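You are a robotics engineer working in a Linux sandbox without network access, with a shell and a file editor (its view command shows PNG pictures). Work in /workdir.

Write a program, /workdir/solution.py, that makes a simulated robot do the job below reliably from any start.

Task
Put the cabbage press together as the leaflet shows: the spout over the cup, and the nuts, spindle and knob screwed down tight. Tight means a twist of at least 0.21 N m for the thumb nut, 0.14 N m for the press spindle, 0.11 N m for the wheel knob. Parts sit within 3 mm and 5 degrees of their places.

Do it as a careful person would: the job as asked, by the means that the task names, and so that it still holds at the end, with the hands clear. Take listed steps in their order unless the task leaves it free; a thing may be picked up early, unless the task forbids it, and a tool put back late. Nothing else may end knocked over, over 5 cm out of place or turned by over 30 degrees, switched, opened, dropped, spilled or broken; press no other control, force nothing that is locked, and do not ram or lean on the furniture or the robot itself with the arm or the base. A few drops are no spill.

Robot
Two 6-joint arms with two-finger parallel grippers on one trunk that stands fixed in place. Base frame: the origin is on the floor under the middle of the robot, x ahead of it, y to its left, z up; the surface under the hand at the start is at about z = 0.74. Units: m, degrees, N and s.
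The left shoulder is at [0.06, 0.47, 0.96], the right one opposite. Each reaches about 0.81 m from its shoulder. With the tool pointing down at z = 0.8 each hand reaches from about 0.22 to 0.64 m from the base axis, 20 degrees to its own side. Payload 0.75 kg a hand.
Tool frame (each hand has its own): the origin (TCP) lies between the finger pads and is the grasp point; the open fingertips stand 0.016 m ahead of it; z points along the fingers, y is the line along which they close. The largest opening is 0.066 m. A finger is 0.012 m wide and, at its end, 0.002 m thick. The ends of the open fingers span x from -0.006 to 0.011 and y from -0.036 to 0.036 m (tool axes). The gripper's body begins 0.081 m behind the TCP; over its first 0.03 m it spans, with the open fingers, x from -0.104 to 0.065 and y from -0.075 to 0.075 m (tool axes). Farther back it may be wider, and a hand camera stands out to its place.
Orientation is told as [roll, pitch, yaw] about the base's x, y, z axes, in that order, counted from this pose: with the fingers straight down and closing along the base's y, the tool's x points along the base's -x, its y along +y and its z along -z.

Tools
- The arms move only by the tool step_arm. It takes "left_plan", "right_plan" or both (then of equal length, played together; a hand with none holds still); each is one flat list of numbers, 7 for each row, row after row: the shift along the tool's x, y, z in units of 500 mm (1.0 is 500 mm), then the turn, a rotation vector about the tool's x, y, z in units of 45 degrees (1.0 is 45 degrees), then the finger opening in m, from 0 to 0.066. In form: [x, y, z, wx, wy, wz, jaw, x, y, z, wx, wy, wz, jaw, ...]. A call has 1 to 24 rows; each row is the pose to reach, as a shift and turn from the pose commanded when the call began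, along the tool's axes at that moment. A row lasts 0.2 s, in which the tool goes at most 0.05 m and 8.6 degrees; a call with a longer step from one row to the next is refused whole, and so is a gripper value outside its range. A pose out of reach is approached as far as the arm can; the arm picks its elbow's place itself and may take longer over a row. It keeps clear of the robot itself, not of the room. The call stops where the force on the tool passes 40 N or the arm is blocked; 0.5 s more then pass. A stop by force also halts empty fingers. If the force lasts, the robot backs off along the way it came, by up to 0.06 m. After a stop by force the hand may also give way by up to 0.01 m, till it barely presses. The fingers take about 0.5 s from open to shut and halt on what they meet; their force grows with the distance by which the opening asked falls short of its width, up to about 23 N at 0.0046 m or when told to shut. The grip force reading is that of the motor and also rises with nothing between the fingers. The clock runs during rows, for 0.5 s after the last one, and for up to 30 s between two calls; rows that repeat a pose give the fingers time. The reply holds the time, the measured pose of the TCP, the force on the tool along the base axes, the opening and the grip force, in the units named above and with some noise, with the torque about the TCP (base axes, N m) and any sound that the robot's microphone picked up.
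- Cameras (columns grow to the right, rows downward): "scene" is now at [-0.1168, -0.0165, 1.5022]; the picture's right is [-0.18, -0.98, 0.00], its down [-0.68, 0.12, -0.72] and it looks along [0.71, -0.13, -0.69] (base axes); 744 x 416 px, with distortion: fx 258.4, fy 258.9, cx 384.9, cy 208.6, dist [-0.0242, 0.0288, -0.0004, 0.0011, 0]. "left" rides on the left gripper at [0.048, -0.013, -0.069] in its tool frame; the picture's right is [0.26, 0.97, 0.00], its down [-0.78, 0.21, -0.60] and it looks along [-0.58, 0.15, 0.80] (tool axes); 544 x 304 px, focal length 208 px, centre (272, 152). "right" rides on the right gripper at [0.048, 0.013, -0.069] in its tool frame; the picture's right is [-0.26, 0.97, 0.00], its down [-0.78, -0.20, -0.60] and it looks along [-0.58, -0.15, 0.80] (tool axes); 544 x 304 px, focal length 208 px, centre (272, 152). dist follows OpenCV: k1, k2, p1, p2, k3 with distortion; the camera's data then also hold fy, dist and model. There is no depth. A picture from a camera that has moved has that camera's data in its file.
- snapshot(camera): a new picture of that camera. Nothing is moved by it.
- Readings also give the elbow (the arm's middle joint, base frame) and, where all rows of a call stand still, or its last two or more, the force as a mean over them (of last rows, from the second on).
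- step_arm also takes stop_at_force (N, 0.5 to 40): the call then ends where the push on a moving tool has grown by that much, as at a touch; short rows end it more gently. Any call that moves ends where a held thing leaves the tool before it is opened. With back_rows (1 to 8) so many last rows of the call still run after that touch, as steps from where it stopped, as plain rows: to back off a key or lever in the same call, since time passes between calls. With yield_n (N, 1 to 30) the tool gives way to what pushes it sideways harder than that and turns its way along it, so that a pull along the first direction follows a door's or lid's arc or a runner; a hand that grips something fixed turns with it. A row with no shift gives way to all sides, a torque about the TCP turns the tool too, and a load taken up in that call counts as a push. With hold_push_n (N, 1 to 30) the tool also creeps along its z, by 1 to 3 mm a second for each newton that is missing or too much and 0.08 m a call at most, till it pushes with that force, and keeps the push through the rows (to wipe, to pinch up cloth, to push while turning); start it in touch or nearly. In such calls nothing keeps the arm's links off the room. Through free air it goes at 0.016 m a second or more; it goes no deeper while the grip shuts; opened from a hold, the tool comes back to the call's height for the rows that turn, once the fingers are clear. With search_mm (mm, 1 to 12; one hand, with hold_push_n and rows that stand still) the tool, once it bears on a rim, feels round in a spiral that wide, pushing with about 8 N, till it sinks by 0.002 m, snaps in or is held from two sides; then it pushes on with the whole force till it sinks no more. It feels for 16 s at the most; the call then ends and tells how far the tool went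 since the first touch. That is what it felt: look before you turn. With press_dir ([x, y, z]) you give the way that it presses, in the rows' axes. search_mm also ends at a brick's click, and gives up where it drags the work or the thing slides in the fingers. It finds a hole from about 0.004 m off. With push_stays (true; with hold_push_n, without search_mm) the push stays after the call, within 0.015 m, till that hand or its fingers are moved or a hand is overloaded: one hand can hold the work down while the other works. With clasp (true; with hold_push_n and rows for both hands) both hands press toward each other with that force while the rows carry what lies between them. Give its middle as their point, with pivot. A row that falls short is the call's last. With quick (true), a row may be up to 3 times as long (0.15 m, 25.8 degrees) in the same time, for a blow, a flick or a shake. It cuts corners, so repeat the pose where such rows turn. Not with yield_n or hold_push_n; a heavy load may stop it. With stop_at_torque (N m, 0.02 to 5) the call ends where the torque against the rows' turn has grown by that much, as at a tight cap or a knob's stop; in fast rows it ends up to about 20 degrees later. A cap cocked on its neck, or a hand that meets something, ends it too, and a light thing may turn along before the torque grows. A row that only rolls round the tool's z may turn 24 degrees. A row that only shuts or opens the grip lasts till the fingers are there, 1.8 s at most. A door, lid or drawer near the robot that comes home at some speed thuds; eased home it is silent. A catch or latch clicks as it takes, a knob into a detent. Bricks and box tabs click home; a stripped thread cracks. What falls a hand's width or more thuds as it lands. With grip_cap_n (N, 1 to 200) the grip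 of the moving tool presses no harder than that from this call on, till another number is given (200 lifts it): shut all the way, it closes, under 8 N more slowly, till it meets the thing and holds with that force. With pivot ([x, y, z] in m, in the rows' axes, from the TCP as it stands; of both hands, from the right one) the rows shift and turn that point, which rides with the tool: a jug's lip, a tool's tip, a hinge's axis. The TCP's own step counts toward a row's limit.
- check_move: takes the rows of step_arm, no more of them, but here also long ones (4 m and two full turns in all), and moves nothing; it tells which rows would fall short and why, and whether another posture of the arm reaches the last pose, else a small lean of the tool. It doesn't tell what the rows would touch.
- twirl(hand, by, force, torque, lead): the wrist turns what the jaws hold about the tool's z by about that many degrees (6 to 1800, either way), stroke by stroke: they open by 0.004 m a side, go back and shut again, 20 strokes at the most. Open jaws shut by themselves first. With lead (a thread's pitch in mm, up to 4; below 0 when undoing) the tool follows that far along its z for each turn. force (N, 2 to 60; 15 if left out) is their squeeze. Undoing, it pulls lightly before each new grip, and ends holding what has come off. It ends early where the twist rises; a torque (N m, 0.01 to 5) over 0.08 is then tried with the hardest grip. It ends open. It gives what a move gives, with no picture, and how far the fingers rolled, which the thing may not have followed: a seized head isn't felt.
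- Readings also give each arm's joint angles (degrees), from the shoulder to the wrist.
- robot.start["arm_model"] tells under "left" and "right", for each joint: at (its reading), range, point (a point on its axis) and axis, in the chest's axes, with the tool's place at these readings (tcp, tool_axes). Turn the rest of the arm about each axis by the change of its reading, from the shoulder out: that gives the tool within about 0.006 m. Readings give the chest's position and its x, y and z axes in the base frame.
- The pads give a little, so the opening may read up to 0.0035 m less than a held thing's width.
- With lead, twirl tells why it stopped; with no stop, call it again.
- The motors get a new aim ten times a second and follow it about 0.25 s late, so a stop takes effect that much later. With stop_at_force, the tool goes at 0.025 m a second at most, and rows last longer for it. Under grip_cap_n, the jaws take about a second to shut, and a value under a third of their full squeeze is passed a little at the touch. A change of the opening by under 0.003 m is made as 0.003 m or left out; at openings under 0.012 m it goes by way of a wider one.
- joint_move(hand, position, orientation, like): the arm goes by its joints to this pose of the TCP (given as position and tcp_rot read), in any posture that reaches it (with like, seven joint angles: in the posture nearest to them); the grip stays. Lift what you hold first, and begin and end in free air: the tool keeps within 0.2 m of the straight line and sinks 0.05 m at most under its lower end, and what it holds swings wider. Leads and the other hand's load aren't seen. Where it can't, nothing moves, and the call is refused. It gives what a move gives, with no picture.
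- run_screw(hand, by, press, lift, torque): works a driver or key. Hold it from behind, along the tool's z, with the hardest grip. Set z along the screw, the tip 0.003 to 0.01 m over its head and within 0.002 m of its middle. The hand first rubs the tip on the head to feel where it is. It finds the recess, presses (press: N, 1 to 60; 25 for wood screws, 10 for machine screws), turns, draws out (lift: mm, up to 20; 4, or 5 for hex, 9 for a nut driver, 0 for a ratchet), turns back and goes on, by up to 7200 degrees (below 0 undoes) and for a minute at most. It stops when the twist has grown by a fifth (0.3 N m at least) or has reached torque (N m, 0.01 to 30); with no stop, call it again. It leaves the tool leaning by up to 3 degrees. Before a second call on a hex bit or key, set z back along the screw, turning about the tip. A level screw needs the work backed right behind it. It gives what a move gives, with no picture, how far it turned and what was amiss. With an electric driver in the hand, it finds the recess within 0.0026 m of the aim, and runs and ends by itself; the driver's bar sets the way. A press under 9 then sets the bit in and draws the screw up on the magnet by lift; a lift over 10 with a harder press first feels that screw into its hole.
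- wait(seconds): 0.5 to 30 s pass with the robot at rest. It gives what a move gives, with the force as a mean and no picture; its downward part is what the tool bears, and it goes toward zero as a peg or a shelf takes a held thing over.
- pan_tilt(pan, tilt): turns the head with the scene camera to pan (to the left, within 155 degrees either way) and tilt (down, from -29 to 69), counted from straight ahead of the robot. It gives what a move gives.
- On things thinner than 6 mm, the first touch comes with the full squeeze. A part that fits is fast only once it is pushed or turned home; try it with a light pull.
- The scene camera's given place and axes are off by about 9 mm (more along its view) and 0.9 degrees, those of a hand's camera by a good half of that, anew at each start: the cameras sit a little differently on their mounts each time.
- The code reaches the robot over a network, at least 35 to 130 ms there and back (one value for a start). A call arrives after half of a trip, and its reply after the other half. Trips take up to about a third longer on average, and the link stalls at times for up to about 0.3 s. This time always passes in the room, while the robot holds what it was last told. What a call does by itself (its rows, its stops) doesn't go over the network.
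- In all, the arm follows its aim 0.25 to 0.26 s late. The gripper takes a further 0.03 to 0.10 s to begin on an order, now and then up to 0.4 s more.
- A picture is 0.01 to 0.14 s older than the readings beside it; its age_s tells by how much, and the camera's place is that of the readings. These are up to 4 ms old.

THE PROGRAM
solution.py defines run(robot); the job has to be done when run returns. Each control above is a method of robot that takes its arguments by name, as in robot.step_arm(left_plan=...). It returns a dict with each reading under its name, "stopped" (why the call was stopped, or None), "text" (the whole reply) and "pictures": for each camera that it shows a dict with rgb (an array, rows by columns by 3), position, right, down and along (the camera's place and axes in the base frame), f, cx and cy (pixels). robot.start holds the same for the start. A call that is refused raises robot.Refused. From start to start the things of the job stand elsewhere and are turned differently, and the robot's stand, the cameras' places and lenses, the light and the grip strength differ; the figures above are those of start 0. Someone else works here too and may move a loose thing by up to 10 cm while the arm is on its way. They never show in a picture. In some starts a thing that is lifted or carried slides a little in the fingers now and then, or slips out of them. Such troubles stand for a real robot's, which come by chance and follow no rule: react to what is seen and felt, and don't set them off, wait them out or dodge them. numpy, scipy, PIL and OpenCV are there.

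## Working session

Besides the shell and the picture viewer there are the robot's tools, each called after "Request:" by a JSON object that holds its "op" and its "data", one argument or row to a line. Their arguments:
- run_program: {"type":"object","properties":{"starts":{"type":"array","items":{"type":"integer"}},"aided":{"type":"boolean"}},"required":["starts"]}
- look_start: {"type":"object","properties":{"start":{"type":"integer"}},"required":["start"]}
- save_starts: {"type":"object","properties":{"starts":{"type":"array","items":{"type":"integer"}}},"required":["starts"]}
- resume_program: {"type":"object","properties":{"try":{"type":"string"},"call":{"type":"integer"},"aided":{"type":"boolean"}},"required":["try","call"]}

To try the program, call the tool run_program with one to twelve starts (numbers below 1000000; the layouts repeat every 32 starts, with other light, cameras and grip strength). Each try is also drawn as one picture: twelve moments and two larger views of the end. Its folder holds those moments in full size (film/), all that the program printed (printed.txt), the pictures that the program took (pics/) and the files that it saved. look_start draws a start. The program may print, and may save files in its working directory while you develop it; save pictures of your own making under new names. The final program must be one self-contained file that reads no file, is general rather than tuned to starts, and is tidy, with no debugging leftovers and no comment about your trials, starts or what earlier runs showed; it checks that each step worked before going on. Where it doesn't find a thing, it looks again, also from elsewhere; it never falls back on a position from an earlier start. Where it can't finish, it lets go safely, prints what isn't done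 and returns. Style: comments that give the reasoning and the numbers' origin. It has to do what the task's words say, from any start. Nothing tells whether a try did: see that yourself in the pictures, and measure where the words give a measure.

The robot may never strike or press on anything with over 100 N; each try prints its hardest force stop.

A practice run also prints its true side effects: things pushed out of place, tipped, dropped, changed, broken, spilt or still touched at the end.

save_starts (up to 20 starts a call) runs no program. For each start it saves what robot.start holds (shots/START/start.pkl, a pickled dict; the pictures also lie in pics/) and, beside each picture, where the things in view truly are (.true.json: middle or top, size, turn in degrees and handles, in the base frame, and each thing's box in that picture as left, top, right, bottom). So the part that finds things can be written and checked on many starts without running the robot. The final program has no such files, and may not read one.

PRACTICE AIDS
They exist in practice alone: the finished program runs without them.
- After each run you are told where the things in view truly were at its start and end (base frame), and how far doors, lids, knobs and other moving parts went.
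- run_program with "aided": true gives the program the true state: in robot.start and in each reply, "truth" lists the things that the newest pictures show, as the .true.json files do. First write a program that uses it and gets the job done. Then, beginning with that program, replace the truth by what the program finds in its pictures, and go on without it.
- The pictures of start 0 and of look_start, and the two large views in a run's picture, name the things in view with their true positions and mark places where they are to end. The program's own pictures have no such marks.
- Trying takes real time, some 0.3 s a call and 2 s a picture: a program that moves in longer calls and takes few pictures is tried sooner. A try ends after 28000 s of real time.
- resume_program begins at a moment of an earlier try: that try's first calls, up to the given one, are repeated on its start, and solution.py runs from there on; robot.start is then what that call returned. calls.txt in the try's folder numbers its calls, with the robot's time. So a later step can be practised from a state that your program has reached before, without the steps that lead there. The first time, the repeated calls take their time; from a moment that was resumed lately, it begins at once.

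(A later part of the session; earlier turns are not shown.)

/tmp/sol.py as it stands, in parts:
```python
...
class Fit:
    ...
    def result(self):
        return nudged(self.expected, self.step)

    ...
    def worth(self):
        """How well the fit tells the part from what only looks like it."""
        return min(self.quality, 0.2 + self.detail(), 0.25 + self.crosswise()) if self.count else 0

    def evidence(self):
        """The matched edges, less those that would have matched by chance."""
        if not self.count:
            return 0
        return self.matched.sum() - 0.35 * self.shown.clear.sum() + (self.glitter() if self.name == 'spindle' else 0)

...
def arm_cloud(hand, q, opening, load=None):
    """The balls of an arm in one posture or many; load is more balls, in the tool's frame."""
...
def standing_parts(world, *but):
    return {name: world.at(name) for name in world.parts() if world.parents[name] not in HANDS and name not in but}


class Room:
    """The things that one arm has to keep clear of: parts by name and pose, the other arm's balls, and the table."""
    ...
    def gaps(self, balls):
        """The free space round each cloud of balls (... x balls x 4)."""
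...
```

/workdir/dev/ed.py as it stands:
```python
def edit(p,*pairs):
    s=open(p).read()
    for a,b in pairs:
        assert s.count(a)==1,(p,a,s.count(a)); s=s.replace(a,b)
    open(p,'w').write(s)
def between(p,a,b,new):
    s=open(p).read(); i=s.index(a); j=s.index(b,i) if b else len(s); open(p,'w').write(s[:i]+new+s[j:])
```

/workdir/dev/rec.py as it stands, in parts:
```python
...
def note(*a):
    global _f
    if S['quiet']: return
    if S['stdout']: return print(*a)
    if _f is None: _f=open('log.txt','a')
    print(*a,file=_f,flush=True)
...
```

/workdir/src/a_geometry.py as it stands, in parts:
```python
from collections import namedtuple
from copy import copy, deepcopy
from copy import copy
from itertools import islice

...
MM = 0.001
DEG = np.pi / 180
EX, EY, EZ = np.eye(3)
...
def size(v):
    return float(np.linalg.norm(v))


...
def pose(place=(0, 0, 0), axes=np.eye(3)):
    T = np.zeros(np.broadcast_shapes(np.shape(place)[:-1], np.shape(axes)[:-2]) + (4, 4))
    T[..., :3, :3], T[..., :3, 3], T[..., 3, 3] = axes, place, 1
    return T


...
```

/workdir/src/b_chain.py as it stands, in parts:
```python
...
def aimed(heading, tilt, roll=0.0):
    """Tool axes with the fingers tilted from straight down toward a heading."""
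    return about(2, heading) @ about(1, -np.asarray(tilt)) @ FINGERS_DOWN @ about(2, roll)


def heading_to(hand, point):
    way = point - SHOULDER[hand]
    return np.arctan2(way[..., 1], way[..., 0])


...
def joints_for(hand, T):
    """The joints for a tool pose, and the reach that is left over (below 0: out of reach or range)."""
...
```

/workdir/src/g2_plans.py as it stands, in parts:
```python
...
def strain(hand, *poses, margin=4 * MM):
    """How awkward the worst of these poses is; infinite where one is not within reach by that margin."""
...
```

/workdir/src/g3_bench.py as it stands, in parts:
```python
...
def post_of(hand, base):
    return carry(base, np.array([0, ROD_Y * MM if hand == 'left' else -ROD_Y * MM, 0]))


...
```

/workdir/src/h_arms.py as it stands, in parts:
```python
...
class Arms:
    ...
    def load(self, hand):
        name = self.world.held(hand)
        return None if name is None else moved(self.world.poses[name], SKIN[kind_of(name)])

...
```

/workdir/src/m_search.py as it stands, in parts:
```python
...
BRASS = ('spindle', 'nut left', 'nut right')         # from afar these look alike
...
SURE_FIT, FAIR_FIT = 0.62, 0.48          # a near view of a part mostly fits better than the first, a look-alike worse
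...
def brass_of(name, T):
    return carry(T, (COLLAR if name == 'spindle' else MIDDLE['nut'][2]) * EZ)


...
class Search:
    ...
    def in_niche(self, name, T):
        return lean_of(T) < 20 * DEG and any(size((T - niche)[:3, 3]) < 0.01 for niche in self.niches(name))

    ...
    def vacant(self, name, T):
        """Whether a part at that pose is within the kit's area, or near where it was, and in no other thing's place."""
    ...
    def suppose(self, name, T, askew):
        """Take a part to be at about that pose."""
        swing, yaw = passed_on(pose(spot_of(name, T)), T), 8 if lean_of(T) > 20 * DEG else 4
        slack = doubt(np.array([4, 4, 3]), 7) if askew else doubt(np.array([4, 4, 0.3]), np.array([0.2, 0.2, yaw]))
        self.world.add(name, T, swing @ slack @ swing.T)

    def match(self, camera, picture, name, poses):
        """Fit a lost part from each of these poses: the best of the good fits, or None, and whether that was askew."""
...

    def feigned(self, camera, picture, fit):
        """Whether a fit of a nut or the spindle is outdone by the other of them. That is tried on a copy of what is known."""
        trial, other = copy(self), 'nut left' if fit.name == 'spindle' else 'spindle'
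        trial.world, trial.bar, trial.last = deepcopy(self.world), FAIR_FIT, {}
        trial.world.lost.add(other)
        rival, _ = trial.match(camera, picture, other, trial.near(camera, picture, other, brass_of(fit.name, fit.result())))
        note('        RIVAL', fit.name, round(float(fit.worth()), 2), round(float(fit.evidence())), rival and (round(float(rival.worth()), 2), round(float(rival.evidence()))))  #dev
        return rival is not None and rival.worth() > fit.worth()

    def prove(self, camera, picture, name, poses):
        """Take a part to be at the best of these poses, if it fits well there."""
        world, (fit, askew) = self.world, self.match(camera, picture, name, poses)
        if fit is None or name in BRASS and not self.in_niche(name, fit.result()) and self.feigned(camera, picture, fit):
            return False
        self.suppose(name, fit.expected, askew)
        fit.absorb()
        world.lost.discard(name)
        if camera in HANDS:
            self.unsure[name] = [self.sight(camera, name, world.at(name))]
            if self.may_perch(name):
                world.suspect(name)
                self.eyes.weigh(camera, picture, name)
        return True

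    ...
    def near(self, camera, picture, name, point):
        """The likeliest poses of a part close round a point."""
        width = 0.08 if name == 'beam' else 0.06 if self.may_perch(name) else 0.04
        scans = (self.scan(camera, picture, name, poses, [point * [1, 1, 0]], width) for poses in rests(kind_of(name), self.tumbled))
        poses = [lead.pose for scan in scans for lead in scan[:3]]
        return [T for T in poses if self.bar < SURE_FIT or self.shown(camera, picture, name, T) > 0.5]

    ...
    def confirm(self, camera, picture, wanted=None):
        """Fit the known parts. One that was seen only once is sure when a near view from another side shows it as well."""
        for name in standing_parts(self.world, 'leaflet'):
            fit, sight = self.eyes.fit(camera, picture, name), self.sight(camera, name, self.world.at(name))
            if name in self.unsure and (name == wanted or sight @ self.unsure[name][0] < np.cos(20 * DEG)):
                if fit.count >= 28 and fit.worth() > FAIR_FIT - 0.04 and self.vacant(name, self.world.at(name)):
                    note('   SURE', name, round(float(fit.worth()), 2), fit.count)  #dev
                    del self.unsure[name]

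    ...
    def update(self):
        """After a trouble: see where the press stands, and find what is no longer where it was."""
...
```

```bash
cd /workdir/dev; export OMP_NUM_THREADS=1 OPENBLAS_NUM_THREADS=1; cat > /tmp/e.py <<'E'
from ed import *
edit('../src/a_geometry.py',("from copy import copy, deepcopy\nfrom copy import copy\n","from copy import copy, deepcopy\n"))
between('../src/m_search.py',"    def feigned(self","        self.suppose(name, fit.expected, askew)",'''    def feigned(self, camera, picture, fit):
        """Whether a nut fits better where the spindle seems to be, or the other way round. That is tried on a copy of what is known."""
        if fit.name not in BRASS or self.in_niche(fit.name, fit.result()):
            return False
        trial, other, spot = copy(self), 'nut left' if fit.name == 'spindle' else 'spindle', brass_of(fit.name, fit.result())
        trial.world, trial.bar, trial.last = deepcopy(self.world), FAIR_FIT, {}
        trial.world.lost.update((fit.name, other))
        poses = [T for T in trial.near(camera, picture, other, spot) if size((brass_of(other, T) - spot)[:2]) < 0.015]
        rival, _ = trial.match(camera, picture, other, poses)
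        note('        RIVAL', fit.name, round(float(fit.worth()), 2), round(float(fit.evidence())), rival and (round(float(rival.worth()), 2), round(float(rival.evidence()))))  #dev
        return rival is not None and rival.worth() > fit.worth()

    def prove(self, camera, picture, name, poses):
        """Take a part to be at the best of these poses, if it fits well there."""
        world, (fit, askew) = self.world, self.match(camera, picture, name, poses)
        if fit is None or self.feigned(camera, picture, fit):
            return False
''')
edit('../src/m_search.py',
('''                if fit.count >= 28 and fit.worth() > FAIR_FIT - 0.04 and self.vacant(name, self.world.at(name)):
''','''                good = fit.count >= 28 and fit.worth() > FAIR_FIT - 0.04
                if good and self.vacant(name, self.world.at(name)) and not self.feigned(camera, picture, fit):
'''))
E
python3 -c "import sys; sys.path.insert(0,'.'); exec(open('/tmp/e.py').read())"; cat ../src/b_chain.py | sed -n 1,84p; python3 - <<'E'
import sys; sys.path[:0]=['/workdir/dev','/workdir/src']
from rec import *
from n_job import *
job,n=pickle.load(open('/workdir/runs/065_start244/ck746.pkl','rb'))
b=job.bench; world=w=job.world; hand='left'; goal=b.home; start=w.at('base')
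path = np.linspace(post_of(hand, start), post_of(hand, goal), 5)
aside, tilt, height = (a.reshape(-1, 1) for a in np.meshgrid(np.arange(-40, 41, 10) * DEG, np.arange(45, 86, 5) * DEG, np.arange(50, 91, 10) * MM))
axes = aimed(heading_to(hand, path) + aside, tilt)
T = pose(path + height[..., None] * EZ - 2 * MM * axes[..., 2], axes)
T = np.concatenate([T[:, :1] @ pose(-BACK_OFF * EZ), T, T[:, -1:] @ pose(-BACK_OFF * EZ)], 1)
st=strain(hand,T); print(np.isfinite(st).sum(0),len(st))
parts = standing_parts(world)
press = Room(world, hand, {name: parts.pop(name) for name in list(parts) if 'base' in (name, world.parents[name])})
res=[]
for k in np.flatnonzero(np.isfinite(st).all(1)):
    balls = arm_cloud(hand, joints_for(hand, T[k])[0], POST_OPENING)
    g=press.gaps(balls - np.c_[path[[0, 0, 1, 2, 3, 4, 4]] - path[0], np.zeros(7)][:, None])
    res.append((g.min(),aside[k,0]/DEG,tilt[k,0]/DEG,height[k,0],(g*1000).round(1)))
for r in sorted(res,key=lambda r:-r[0])[:8]: print(r)
print(PLATFORM.low,PLATFORM.high)
E
```

```text
from a_geometry import *

# ----------------------------------------------------------------------------
# The arms' kinematics, as robot.start["arm_model"] gives them. Joints, in radians:
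# waist, shoulder, elbow, forearm roll, wrist pitch, wrist roll. All functions take
# one posture or an array of them.
# ----------------------------------------------------------------------------

HANDS = ('left', 'right')
OTHER = dict(left='right', right='left')
SHOULDER = dict(left=np.array([0.06, 0.47, 0.96]), right=np.array([0.06, -0.47, 0.96]))
UPPER_ARM, FOREARM, HAND = np.array([0.0595, 0, 0.3]), 0.3, 0.1997
REACH = size(UPPER_ARM) + FOREARM                                  # shoulder to wrist, stretched
# Inside the joints' ranges by more than their offsets; the wrist stays bent one way, so it never flips.
JOINT_LOW = np.array([-120, -60, 0, -85, 17, -166]) * DEG
JOINT_HIGH = np.array([120, 67, 150, 85, 120, 166]) * DEG
FINGERS_DOWN = np.diag([-1.0, 1.0, -1.0])


def about(axis, angles):
    """Rotation matrices about the x, y or z axis (0, 1, 2)."""
    c, s = np.cos(angles), np.sin(angles)
    i, j = (axis + 1) % 3, (axis + 2) % 3
    R = np.zeros(np.shape(angles) + (3, 3))
    R[..., axis, axis], R[..., i, i], R[..., j, j], R[..., j, i], R[..., i, j] = 1, c, c, s, -s
    return R


def aimed(heading, tilt, roll=0.0):
    """Tool axes with the fingers tilted from straight down toward a heading."""
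    return about(2, heading) @ about(1, -np.asarray(tilt)) @ FINGERS_DOWN @ about(2, roll)


def heading_to(hand, point):
    way = point - SHOULDER[hand]
    return np.arctan2(way[..., 1], way[..., 0])


def range_to(hand, point):
    return np.linalg.norm(point[..., :2] - SHOULDER[hand][:2], axis=-1)


def links(hand, q):
    """The poses of upper arm, forearm, rolled forearm, wrist and tool."""
    waist = about(2, q[..., 0])
    upper, fore = waist @ about(1, q[..., 1]), waist @ about(1, q[..., 1] + q[..., 2])
    rolled = fore @ about(2, q[..., 3])
    bent = rolled @ about(1, q[..., 4])
    elbow = SHOULDER[hand] + upper @ UPPER_ARM
    wrist = elbow + FOREARM * fore[..., 2]
    return (pose(SHOULDER[hand], upper), pose(elbow, fore), pose(wrist, rolled), pose(wrist, bent),
            pose(wrist + HAND * bent[..., 2], bent @ about(2, q[..., 5])))


def tool_at(hand, q):
    return links(hand, q)[-1]


def joints_for(hand, T):
    """The joints for a tool pose, and the reach that is left over (below 0: out of reach or range)."""
    wrist = T[..., :3, 3] - HAND * T[..., :3, 2] - SHOULDER[hand]
    far, upper, crook = np.linalg.norm(wrist, axis=-1), size(UPPER_ARM), np.arctan2(*UPPER_ARM[::2])
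    bend = np.arccos(np.clip((far ** 2 - upper ** 2 - FOREARM ** 2) / (2 * upper * FOREARM), -1, 1))
    waist = np.arctan2(wrist[..., 1], wrist[..., 0])
    rise = (np.arctan2(np.hypot(wrist[..., 0], wrist[..., 1]), wrist[..., 2])
            - np.arctan2(FOREARM * np.sin(bend), upper + FOREARM * np.cos(bend)))
    M = np.swapaxes(about(2, waist) @ about(1, rise + bend), -1, -2) @ T[..., :3, :3]
    q = np.stack([waist, rise - crook, bend + crook, np.arctan2(M[..., 1, 2], M[..., 0, 2]),
                  np.arccos(np.clip(M[..., 2, 2], -1, 1)), np.arctan2(M[..., 2, 1], -M[..., 2, 0])], -1)
    inside = np.minimum(q - JOINT_LOW, JOINT_HIGH - q).min(-1)
    return q, np.where(inside > 0, REACH - far, np.minimum(inside, REACH - far))


def jacobian(hand, q):
    """The tool's nudge for a small turn of each joint."""
    upper, fore, rolled, bent, tool = links(hand, q)
    axes = np.array([EZ, upper[:3, 1], fore[:3, 1], fore[:3, 2], rolled[:3, 1], bent[:3, 2]])
    levers = tool[:3, 3] - np.array([T[:3, 3] for T in (upper, upper, fore, fore, bent, bent)])
    return np.vstack([np.cross(axes, levers).T, axes.T])


def read_pose(reading, hand):
    axes = Rotation.from_euler('xyz', reading[hand + '_tcp_rot'], degrees=True).as_matrix() @ FINGERS_DOWN
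    return pose(reading[hand + '_position'], axes)
[10  0  4  6 12 20 28] 405
[-0.3  -0.7   0.74] [0.175 0.7   0.835]
```

```bash
cd /workdir; wc -l src/*.py; cat solution.py; cat src/g3_bench.py
```

```text
   217 src/a_geometry.py
    84 src/b_chain.py
   212 src/c_pictures.py
   109 src/d_shapes.py
   179 src/e_world.py
   107 src/f_sight.py
   167 src/g2_plans.py
   361 src/g3_bench.py
    64 src/g_room.py
   267 src/h_arms.py
   131 src/i_eyes.py
   314 src/j_skills.py
   125 src/k_screws.py
   425 src/m_search.py
   204 src/n_job.py
  2966 total
import sys; sys.path[:0]=['/workdir/dev','/workdir/src']
from rec import *
from n_job import *
from g2_plans import *

# ----------------------------------------------------------------------------
# Where the press stands while it is built. A nut can be spun only with the fingers upright, and no arm
# reaches far like that. So the press is slid toward the robot, and back to its place at the end;
# parts that lie in its way are laid aside first.
# ----------------------------------------------------------------------------

# In the leaflet's order: where a part's foot comes to rest, in mm from the pedestal's foot; the yaws that
# it may have there, in degrees (None: any); how many mm above that it meets its guide; and how far from
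# a shoulder, in m, the hand can still put it there. A screw comes to rest on the start of its thread.
Seat = namedtuple('Seat', 'place yaws entry reach')
SEATS = {'cup': Seat((-77.5, 0, 13.8), None, 4.5, 0.71), 'pan': Seat((0, 0, 40), (180,), 6, 0.72),
         'basket': Seat((0, 0, 50), None, 5, 0.72), 'plunger': Seat((0, 0, 55), None, 57, 0.67),
         'sleeve right': Seat((0, -ROD_Y, 14), None, 153, 0.705), 'sleeve left': Seat((0, ROD_Y, 14), None, 153, 0.705),
         'beam': Seat((0, 0, 135), (90, -90), 32, 0.68),
         'nut left': Seat((0, ROD_Y, 158), None, 9, 0.70), 'nut right': Seat((0, -ROD_Y, 158), None, 9, 0.70),
         'spindle': Seat((0, 0, 151), None, 0, 0.70), 'wheel': Seat((0, 0, 176), None, 26, 0.68),
         'knob': Seat((0, 0, 198.5), None, 4, 0.70)}
HOVER = 0.025                            # a part arrives this far over its guide
UPRIGHT_REACH = dict(nut=0.563, spindle=0.563, knob=0.552)       # by the arm's lengths, less 1 cm
POST_REACH = 0.77                        # for the nearly level hand that holds a rod
POST_OPENING = 0.036
# The prices of sliding the press once, and of laying a part aside: more where it may tip, roll or swing.
SLIDE = 1.0
RELAY = dict(dict.fromkeys(HOLDS, 1.8), nut=1.2, knob=1.2, beam=2.5, spindle=2.0, sleeve=8.0, board=np.inf, leaflet=np.inf)
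Action = namedtuple('Action', 'what name how spots', defaults=[None])
NEAR_HOME = 0.03                         # the task allows 5 cm


def first_of(options):
    return next((option for option in options if option), None)


def seats(name, base):
    seat = SEATS[name]
    return base @ np.array([pose(np.multiply(seat.place, MM), about(2, yaw * DEG)) for yaw in seat.yaws or range(0, 360, 15)])


def seat_stop(world, name, others=None):
    others = others or standing_parts(world, name)
    return Stop(world, name, seats(name, others['base']), SEATS[name].entry * MM + HOVER, others=others)


def loose_parts(world):
    return [name for name in standing_parts(world, 'base') if world.parents[name] is None]


def topples(world, name):
    """Off its peg a sleeve stands badly, so it is laid aside only where there is no other way."""
    return kind_of(name) == 'sleeve' and lean_of(world.at(name)) < 20 * DEG


def post_of(hand, base):
    return carry(base, np.array([0, ROD_Y * MM if hand == 'left' else -ROD_Y * MM, 0]))


def off_plate(points):
    """How far points, given in the base's frame, lie beside its plate; below 0 they are over it."""
    plate = SHAPES['base'][0]
    out = np.maximum(plate.low[:2] - points[..., :2], points[..., :2] - plate.high[:2])
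    return np.linalg.norm(np.maximum(out, 0), axis=-1) + np.minimum(out.max(-1), 0)


def restings(name, T):
    """The poses over the origin in which a part that now has pose T may be laid on the table, the better first.

    A long part that lies stays so; a squat one that is upside down is righted by way of its side.
    """
    kind = kind_of(name)
    if kind not in ON_SIDE or lean_of(T) < 20 * DEG:
        return [standing(0, 0)]
    return [standing(0, 0)] * (kind in SQUAT and bool(lean_of(T) < 130 * DEG)) + [lying(kind, ON_SIDE[kind])]


class Bench:
    """The part of the table that the kit lies on; front is the x of the table's near edge."""

    def __init__(self, world, front):
        self.world, self.home, self.relays = world, world.at('base'), dict.fromkeys(SEATS, 0)
        self.barred, self.stuck, self.unfit = [], set(), []        # places, parts and (part, place) that proved no good
        kit = np.vstack([self.skin(name) for name in standing_parts(world, 'leaflet')])
        self.low, self.high = np.array([front, kit[:, 1].min()]), kit[:, :2].max(0)

    def skin(self, name):
        return moved(self.world.at(name), SKIN[kind_of(name)])[:, :3]

    def places(self):
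        """Where the pedestal might stand, with the plate all on the table; the first is where it does."""
        xs = np.arange(self.low[0] + 0.118, self.home[0, 3] + NEAR_HOME, 0.01)
        grid = np.array([(x, y, TABLE) for x in xs for y in np.arange(-0.16, 0.2, 0.01)])
        held = np.all([range_to(hand, grid + post_of(hand, self.home) - self.home[:3, 3]) < POST_REACH for hand in HANDS], 0)
        for place in [self.world.at('base')[:3, 3], *self.barred]:
            held &= np.linalg.norm(grid - place, axis=1) > 0.016
        return np.vstack([self.world.at('base')[:3, 3], grid[held]])

    def in_way(self, name, places, base=None, margin=0.014):
        """Whether the plate comes too near to a part on its way to each of the places, from a pose or from where it is."""
        base, skin = self.world.at('base') if base is None else base, self.skin(name)
        outline = carry(inverse(base), np.c_[cv2.convexHull(skin[:, :2].astype(np.float32))[:, 0]] @ np.eye(2, 3))
        outline = np.vstack([np.linspace(a, b, 6) for a, b in zip(outline, np.roll(outline, 1, 0))])
        shifts = (places - base[:3, 3]) @ base[:3, :3]
        gap = np.min([off_plate(outline - share * shifts[:, None]).min(1) for share in np.linspace(0.1, 1, 7)], 0)
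        return gap < min(margin, off_plate(outline).min() - 2 * MM)

    def efforts(self, name, places):
        """The price of building a part in with the press at each place: from where it lies, and once laid aside."""
        points, reach = places + self.home[:3, :3] @ np.multiply(SEATS[name].place, MM), SEATS[name].reach
        points[0] = seats(name, self.world.at('base'))[0, :3, 3]
        slack = np.where(np.arange(len(places)) == 0, 0.008, 0)        # the press ends a little off the place aimed at
        far = np.array([range_to(hand, points) for hand in HANDS]) - slack
        price = np.where(far < reach, 1.8 * np.clip(1 - (reach - far) / 0.1, 0, 1) ** 3, np.inf)
        if kind_of(name) in UPRIGHT_REACH:
            price = price + np.where(far.min(0) < UPRIGHT_REACH[kind_of(name)], 0, np.inf)
        for place in (place for part, place in self.unfit if part == name):
            price[:, np.linalg.norm(places - place, axis=1) < 0.03 - slack] = np.inf
        ranges = np.array([range_to(hand, self.world.at(name)[:3, 3]) for hand in HANDS])
        beyond = ranges > max(0.72, ranges.min())        # such a hand gets the part only by way of the other one
        return (price + RELAY[kind_of(name)] * beyond[:, None]).min(0), price.min(0)

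    def plan(self, names):
        """The cheapest places for the press while these parts go in, one for each: (price, places).

        A state of the search is the place and the set of parts laid aside so far.
        """
        places, loose = self.places(), loose_parts(self.world)
        hits = np.array([self.in_way(name, places) for name in loose])
        blockers = [frozenset(name for name, hit in zip(loose, column) if hit) for column in hits.T]
        states = {(0, frozenset()): (0.0, [])}
        for k, name in enumerate(names):
            direct, relayed = self.efforts(name, places)
            cheapest = {aside: (price, way) for (_, aside), (price, way) in sorted(states.items(), key=lambda s: -s[1][0])}
            options = list(states.items())
            for aside, (price, way) in cheapest.items():
                for p in np.flatnonzero(np.isfinite(relayed[1:])) + 1:
                    more = blockers[p].difference(names[:k], aside)
                    toll = SLIDE + 2 * size(places[p] - places[way[-1] if way else 0]) + sum(RELAY[kind_of(n)] for n in more)
                    if more & self.stuck:                # later on there may be room for it
                        toll += 3 if way else np.inf
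                    options.append(((p, aside | more), (price + toll, way)))
            states = {}
            for (p, aside), (price, way) in options:
                price += (relayed if name in aside else direct)[p]
                if price < states.get((p, aside), (np.inf,))[0]:
                    states[p, aside] = price, way + [p]
        away = np.linalg.norm(places - self.home[:3, 3], axis=1) > NEAR_HOME
        price, way = min(((price + SLIDE * away[p], way) for (p, _), (price, way) in states.items()), default=(np.inf, []))
        return price, [None if p == 0 else pose(places[p], self.home[:3, :3]) for p in way]

    def hold(self, hand, goal):
        """How a hand holds its rod, low down, while the press slides to a goal: its poses, and the loose parts in its way."""
        world, start = self.world, self.world.at('base')
        path = np.linspace(post_of(hand, start), post_of(hand, goal), 5)
        aside, tilt, height = (a.reshape(-1, 1) for a in np.meshgrid(
            np.arange(-40, 41, 10) * DEG, np.arange(45, 86, 5) * DEG, np.arange(50, 91, 10) * MM))
        axes = aimed(heading_to(hand, path) + aside, tilt)
        T = pose(path + height[..., None] * EZ - 2 * MM * axes[..., 2], axes)
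        T = np.concatenate([T[:, :1] @ pose(-BACK_OFF * EZ), T, T[:, -1:] @ pose(-BACK_OFF * EZ)], 1)
        cost = 0.3 * strain(hand, T).max(1) + ((height[:, 0] - 0.05) / 0.04) ** 2        # a high grip would tip the press
        cost += 1.5 * (1 - (axes[:, 2, :, 1] @ unit(path[-1] - path[0])) ** 2)          # pulled along the pads, a rod may slip out
        parts = standing_parts(world)
        press = Room(world, hand, {name: parts.pop(name) for name in list(parts) if 'base' in (name, world.parents[name])})
        best = np.inf, None, []
        for k in np.argsort(cost):
            if cost[k] >= best[0]:
                break
            balls = arm_cloud(hand, joints_for(hand, T[k])[0], POST_OPENING)
            gap = press.gaps(balls - np.c_[path[[0, 0, 1, 2, 3, 4, 4]] - path[0], np.zeros(7)][:, None]).min()
            if gap > 3 * MM:
                near = [name for name in parts if Room(world, hand, {name: parts[name]}, floor=False).gaps(balls).min() < 8 * MM]
                price = cost[k] + np.exp(-gap / (4 * MM)) + sum(np.inf if name in self.stuck else RELAY[kind_of(name)] for name in near)
                best = min(best, (price, T[k, 1:-1], near), key=lambda option: option[0])
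        return best[1:]

    def aside_stop(self, name, bases, rest):
        """The free spots for a part, clear of the plate wherever it is going to stand; rest is its pose at the origin."""
        world, kind, here = self.world, kind_of(name), self.world.at(name)
        middle = middle_of(name, rest) * [1, 1, 0]
        first, near = self.low + 0.045, np.arange(-0.06, 0.061, 0.015)        # the middle stays well inside the table's edges
        spots = [(x, y) for x in np.arange(first[0], self.high[0], 0.03) for y in np.arange(first[1], self.high[1], 0.03)]
        spots += [spot for spot in carry(here, MIDDLE[kind])[:2] + [(x, y) for x in near for y in near] if (spot > first).all()]
        poses = np.array([pose((*spot, 0), about(2, yaw_of(here) + turn * DEG)) @ shifted(rest, -middle)
                          for spot in spots for turn in range(0, 360, 30)])
        balls = moved(poses, SKIN[kind][::1 + len(SKIN[kind]) // 60])
        gap = np.minimum(Room(world, None, standing_parts(world, name), floor=False).gaps(balls), balls[..., 0].min(1) - self.low[0])
        gap = np.minimum(gap, 0.02 + (self.high - balls[..., :2]).min((1, 2)))
        for a, b in zip(bases, bases[1:]):
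            for share in np.linspace(0, 1, 5):
                gap = np.minimum(gap, off_plate(carry(inverse(nudged(a, share * step_between(a, b))), balls[..., :3])).min(1) - 5 * MM)
        prices = 1.5 * np.linalg.norm(poses[:, :2, 3] - here[:2, 3], axis=1) + 3 * np.exp(-gap / 0.012)
        return Stop(world, name, poses[gap > 0.016], prices=prices[gap > 0.016])

    def foreseen(self, name, later):
        """The other parts' poses when this one's turn comes; later tells where the press stands for each, in order."""
        world, base, others = self.world, later[name], standing_parts(self.world, name)
        others.update({other: base @ world.poses[other] for other in others if world.parents[other] == 'base'}, base=base)
        others.update({other: seats(other, base)[0] for other in list(later)[:list(later).index(name)]})
        return others

    def hemmed_in(self, name, later, gone=None):
        """Whether no hand will get at the part when its turn comes, even with another one gone."""
        others = {other: T for other, T in self.foreseen(name, later).items() if other != gone}
        stop = Stop(self.world, name, self.world.at(name), others=others)
        return best_move(stop, stop) is None

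    def covers(self, name):
        """Whether the part lies on another one, which would lift it along."""
        room = Room(self.world, None, {name: self.world.at(name)}, floor=False)
        return any(room.gaps(moved(shifted(self.world.at(other), height * EZ), SKIN[kind_of(other)] * [1, 1, 1, 0])) < -1 * MM
                   for other in loose_parts(self.world) if other != name and other in SEATS for height in (0.008, 0.015, 0.022))

    def relay(self, name, later, needed, via=(), desperate=False):
        """The action that lays a part aside where it can be taken up well for its seat, or None.

        Unless the relay is needed for that, any free spot does in the end. The press may first go via other poses.
        """
        bases = [self.world.at('base'), *via, *islice(later.values(), list(later).index(name) + 1)]
        stops = (self.aside_stop(name, bases, rest) for rest in restings(name, self.world.at(name)) if self.relays[name] < 5)
        return first_of(self.relay_to(spots, self.foreseen(name, later), needed, desperate) for spots in stops if len(spots.poses))

    def relay_to(self, spots, others, needed, desperate):
        world, name = self.world, spots.name
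        grips, seat, onward = GRIPS[kind_of(name)], seat_stop(world, name, others), np.inf
        for hand in HANDS:
            second = seat.strains(hand, grips.poses) + grips.prices
            usable = np.flatnonzero(np.isfinite(second.min(0)) & (grips.prices < MAKESHIFT))
            second = [second[:, j].min() + seat.crowding(hand, second[:, j].argmin(), grips.poses[j], grips.widths[j]) for j in usable]
            onward = np.minimum(onward, (spots.strains(hand, grips.poses[usable]) + second).min(1, initial=np.inf))
        spots.prices += onward if needed else np.minimum(onward, 8)
        source, options, prices = Stop(world, name, world.at(name)), [], spots.prices.copy()
        for _ in range(6):
            move = best_move(source, spots, desperate)
            if move is None:
                break
            after = best_move(Stop(world, name, move.goal, others=others), seat)
            options.append((min(after.cost if after else np.inf, 2 * MAKESHIFT), move))
            if options[-1][0] < MAKESHIFT:
                break
            spots.prices[np.linalg.norm(spots.poses[:, :3, 3] - move.goal[:3, 3], axis=1) < 0.04] = np.inf
        cost, move = min(options, key=lambda option: option[0], default=(np.inf, None))
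        if move is None or needed and cost >= 2 * MAKESHIFT:
            return None
        spots.prices = prices + 3 * (spots.poses != move.goal).any((1, 2))        # the others are for a part that shifts in the hand
        return Action('relay', name, move, spots)

    def toward(self, goal, later):
        """The next action in sliding the press to a goal, or None if that proves no good."""
        here = self.world.at('base')
        way = step_between(here, goal)
        for share in (1, 0.6, 0.35) if size(way[:3]) > 0.1 else (1,):        # one grip may not serve for a long way
            stage = nudged(here, share * way)
            holds = {hand: self.hold(hand, stage) for hand in HANDS}
            held = all(poses is not None for poses, _ in holds.values())
            if held:
                break
        blockers = [name for name in loose_parts(self.world) if self.in_way(name, goal[None, :3, 3])[0]]
        blockers += [name for _, near in holds.values() for name in near]
        if not held or set(blockers) - set(later):
            self.barred.append(goal[:3, 3])
            return None
        if not blockers:
            return Action('slide', 'base', (stage, {hand: poses for hand, (poses, _) in holds.items()}))
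        action = first_of(self.relay(name, later, False, [goal]) for name in blockers)
        if action is None:
            self.stuck.update(blockers)
        return action

    def detour(self, name, later):
        """The next action in sliding the press to where it leaves a hand room to take a part, or None."""
        places, tried = self.places()[1:], []
        prices = 2 * np.linalg.norm(places - self.world.at('base')[:3, 3], axis=1)
        prices += sum(np.where(self.in_way(other, places), RELAY[kind_of(other)], 0) for other in loose_parts(self.world))
        for place in places[np.argsort(prices)[:np.isfinite(prices).sum()]]:
            if all(size(place - other) > 0.03 for other in [self.world.at('base')[:3, 3], *tried]):
                tried.append(place)
                goal = pose(place, self.home[:3, :3])
                action = None if self.hemmed_in(name, {name: goal}) else self.toward(goal, later)
                if action:
                    return action
        return None

    def make_room(self, name, later):
        """The action that takes away a neighbour which keeps the hands from a part, or None."""
        near = [other for other in later if other != name and size((self.world.at(other) - self.world.at(name))[:2, 3]) < 0.22]
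        return first_of(self.relay(other, later, False) for other in near if not self.hemmed_in(name, later, other))

    def rescue(self, later):
        """The action that gets a part out of a bad place while it can still be done, or None."""
        places = np.array([base[:3, 3] for base in later.values()])
        for k, name in enumerate(later):
            action = kind_of(name) in ON_SIDE and self.covers(name) and self.relay(name, later, False)
            if not action and not self.in_way(name, places[:k + 1]).any() and self.hemmed_in(name, later):
                action = self.relay(name, later, True)
                if not action and k == 0:
                    action = self.make_room(name, later) or self.detour(name, later) or self.relay(name, later, False, desperate=True)
            if action:
                return action
        return None

    def refusals(self, name):
        return sum(part == name for part, _ in self.unfit)

    def put(self, name, later):
        """The action that puts a part in, or first lays it where it is easier to take; else None."""
        move = best_move(Stop(self.world, name, self.world.at(name)), seat_stop(self.world, name))
        awkward = move is None or move.cost > MAKESHIFT and not self.relays[name]
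        if topples(self.world, name):
            awkward = move is None and self.refusals(name) >= 2
        return awkward and self.relay(name, later, True) or move and Action('put', name, move)

    def choose_twin(self, name):
        """A fallen part fits several poses alike; take it to lie in the one from which it is moved on most easily."""
        world, T = self.world, self.world.at(name)
        if kind_of(name) == 'sleeve' and lean_of(T) > 20 * DEG:
            twins, target = [T, end_for_end(T, MIDDLE['sleeve'][2])], seat_stop(world, name)
        elif kind_of(name) in SQUAT and lean_of(T) > 130 * DEG:
            twins = T @ pose(axes=about(2, np.arange(0, 180, 30) * DEG))
            target = self.aside_stop(name, [world.at('base')] * 2, *restings(name, T))
        else:
            return
        moves = [best_move(Stop(world, name, twin), target) if len(target.poses) else None for twin in twins]
        world.recast(name, twins[np.argmin([move.cost if move else np.inf for move in moves])])

    def next_action(self, names):
        """What to do next so that these parts get into the press: a slide, a relay or the putting in of the first."""
        for name in names:
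            self.choose_twin(name)
        sleeves = {name for name in names if topples(self.world, name)}
        return first_of(self.action_for(names, stuck) for stuck in [sleeves, set()][:1 + bool(sleeves)])

    def action_for(self, names, stuck):
        """The same, with some parts that are not to be laid aside for a slide."""
        here, self.barred, self.stuck = self.world.at('base'), [], stuck
        swapped = [{'nut left': 'nut right', 'nut right': 'nut left'}.get(name, name) for name in names]
        orders = [names, swapped] if {*names} == {*swapped} else [names]
        for _ in range(20):
            (_, way), order = min(((self.plan(order), order) for order in orders), key=lambda option: option[0][0])
            if not way:
                break
            name, later = order[0], {name: here if T is None else T for name, T in zip(order, way)}
            action = self.rescue(later) or (self.put(name, later) if way[0] is None else self.toward(way[0], later))
            if action:
                return action
            if way[0] is None:
                if self.refusals(name) >= 3:
                    break
                self.unfit.append((name, here[:3, 3]))
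        return None

    def way_home(self, names):
        """The next action in taking the press back, as near as it can go; these parts are still loose.

        A push on the slant falls nearly all to one arm, so where there is room the press first goes sideways.
        """
        here, self.stuck = self.world.at('base'), set()
        away = here[:3, 3] - self.home[:3, 3]
        clear = not any(self.in_way(name, self.home[None, :3, 3], shifted(self.home, away * EX))[0] for name in loose_parts(self.world))
        offsets = [away * EX] if clear and np.abs(away[:2]).min() > 0.045 else []
        offsets += [short * about(2, aside * DEG) @ unit(away) for aside in (0, 50, -50, 100, -100) for short in (0.01, 0.02, NEAR_HOME)]
        offsets += [corner for corner in (away * EX, away * EY) if size(away - corner) > 0.02]
        return first_of(self.toward(shifted(self.home, offset), dict.fromkeys(names, here)) for offset in offsets)
```

```bash
cd /workdir; cat src/b_chain.py; cat src/head.txt
```

```text
from a_geometry import *

# ----------------------------------------------------------------------------
# The arms' kinematics, as robot.start["arm_model"] gives them. Joints, in radians:
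# waist, shoulder, elbow, forearm roll, wrist pitch, wrist roll. All functions take
# one posture or an array of them.
# ----------------------------------------------------------------------------

HANDS = ('left', 'right')
OTHER = dict(left='right', right='left')
SHOULDER = dict(left=np.array([0.06, 0.47, 0.96]), right=np.array([0.06, -0.47, 0.96]))
UPPER_ARM, FOREARM, HAND = np.array([0.0595, 0, 0.3]), 0.3, 0.1997
REACH = size(UPPER_ARM) + FOREARM                                  # shoulder to wrist, stretched
# Inside the joints' ranges by more than their offsets; the wrist stays bent one way, so it never flips.
JOINT_LOW = np.array([-120, -60, 0, -85, 17, -166]) * DEG
JOINT_HIGH = np.array([120, 67, 150, 85, 120, 166]) * DEG
FINGERS_DOWN = np.diag([-1.0, 1.0, -1.0])


def about(axis, angles):
    """Rotation matrices about the x, y or z axis (0, 1, 2)."""
    c, s = np.cos(angles), np.sin(angles)
    i, j = (axis + 1) % 3, (axis + 2) % 3
    R = np.zeros(np.shape(angles) + (3, 3))
    R[..., axis, axis], R[..., i, i], R[..., j, j], R[..., j, i], R[..., i, j] = 1, c, c, s, -s
    return R


def aimed(heading, tilt, roll=0.0):
    """Tool axes with the fingers tilted from straight down toward a heading."""
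    return about(2, heading) @ about(1, -np.asarray(tilt)) @ FINGERS_DOWN @ about(2, roll)


def heading_to(hand, point):
    way = point - SHOULDER[hand]
    return np.arctan2(way[..., 1], way[..., 0])


def range_to(hand, point):
    return np.linalg.norm(point[..., :2] - SHOULDER[hand][:2], axis=-1)


def links(hand, q):
    """The poses of upper arm, forearm, rolled forearm, wrist and tool."""
    waist = about(2, q[..., 0])
    upper, fore = waist @ about(1, q[..., 1]), waist @ about(1, q[..., 1] + q[..., 2])
    rolled = fore @ about(2, q[..., 3])
    bent = rolled @ about(1, q[..., 4])
    elbow = SHOULDER[hand] + upper @ UPPER_ARM
    wrist = elbow + FOREARM * fore[..., 2]
    return (pose(SHOULDER[hand], upper), pose(elbow, fore), pose(wrist, rolled), pose(wrist, bent),
            pose(wrist + HAND * bent[..., 2], bent @ about(2, q[..., 5])))


def tool_at(hand, q):
    return links(hand, q)[-1]


def joints_for(hand, T):
    """The joints for a tool pose, and the reach that is left over (below 0: out of reach or range)."""
    wrist = T[..., :3, 3] - HAND * T[..., :3, 2] - SHOULDER[hand]
    far, upper, crook = np.linalg.norm(wrist, axis=-1), size(UPPER_ARM), np.arctan2(*UPPER_ARM[::2])
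    bend = np.arccos(np.clip((far ** 2 - upper ** 2 - FOREARM ** 2) / (2 * upper * FOREARM), -1, 1))
    waist = np.arctan2(wrist[..., 1], wrist[..., 0])
    rise = (np.arctan2(np.hypot(wrist[..., 0], wrist[..., 1]), wrist[..., 2])
            - np.arctan2(FOREARM * np.sin(bend), upper + FOREARM * np.cos(bend)))
    M = np.swapaxes(about(2, waist) @ about(1, rise + bend), -1, -2) @ T[..., :3, :3]
    q = np.stack([waist, rise - crook, bend + crook, np.arctan2(M[..., 1, 2], M[..., 0, 2]),
                  np.arccos(np.clip(M[..., 2, 2], -1, 1)), np.arctan2(M[..., 2, 1], -M[..., 2, 0])], -1)
    inside = np.minimum(q - JOINT_LOW, JOINT_HIGH - q).min(-1)
    return q, np.where(inside > 0, REACH - far, np.minimum(inside, REACH - far))


def jacobian(hand, q):
    """The tool's nudge for a small turn of each joint."""
    upper, fore, rolled, bent, tool = links(hand, q)
    axes = np.array([EZ, upper[:3, 1], fore[:3, 1], fore[:3, 2], rolled[:3, 1], bent[:3, 2]])
    levers = tool[:3, 3] - np.array([T[:3, 3] for T in (upper, upper, fore, fore, bent, bent)])
    return np.vstack([np.cross(axes, levers).T, axes.T])


def read_pose(reading, hand):
    axes = Rotation.from_euler('xyz', reading[hand + '_tcp_rot'], degrees=True).as_matrix() @ FINGERS_DOWN
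    return pose(reading[hand + '_position'], axes)
"""Put the cabbage press together.

The parts are found by fitting their known shapes to the cameras' pictures; one Kalman filter keeps
their poses together with the errors of the arms and of the cameras' mounts. They go in in the leaflet's
order, each under the eyes of the hands' cameras, and each is checked on its seat before the next one.
After any trouble the hands are freed, what has moved is looked for again, and the step is planned anew.
"""
```

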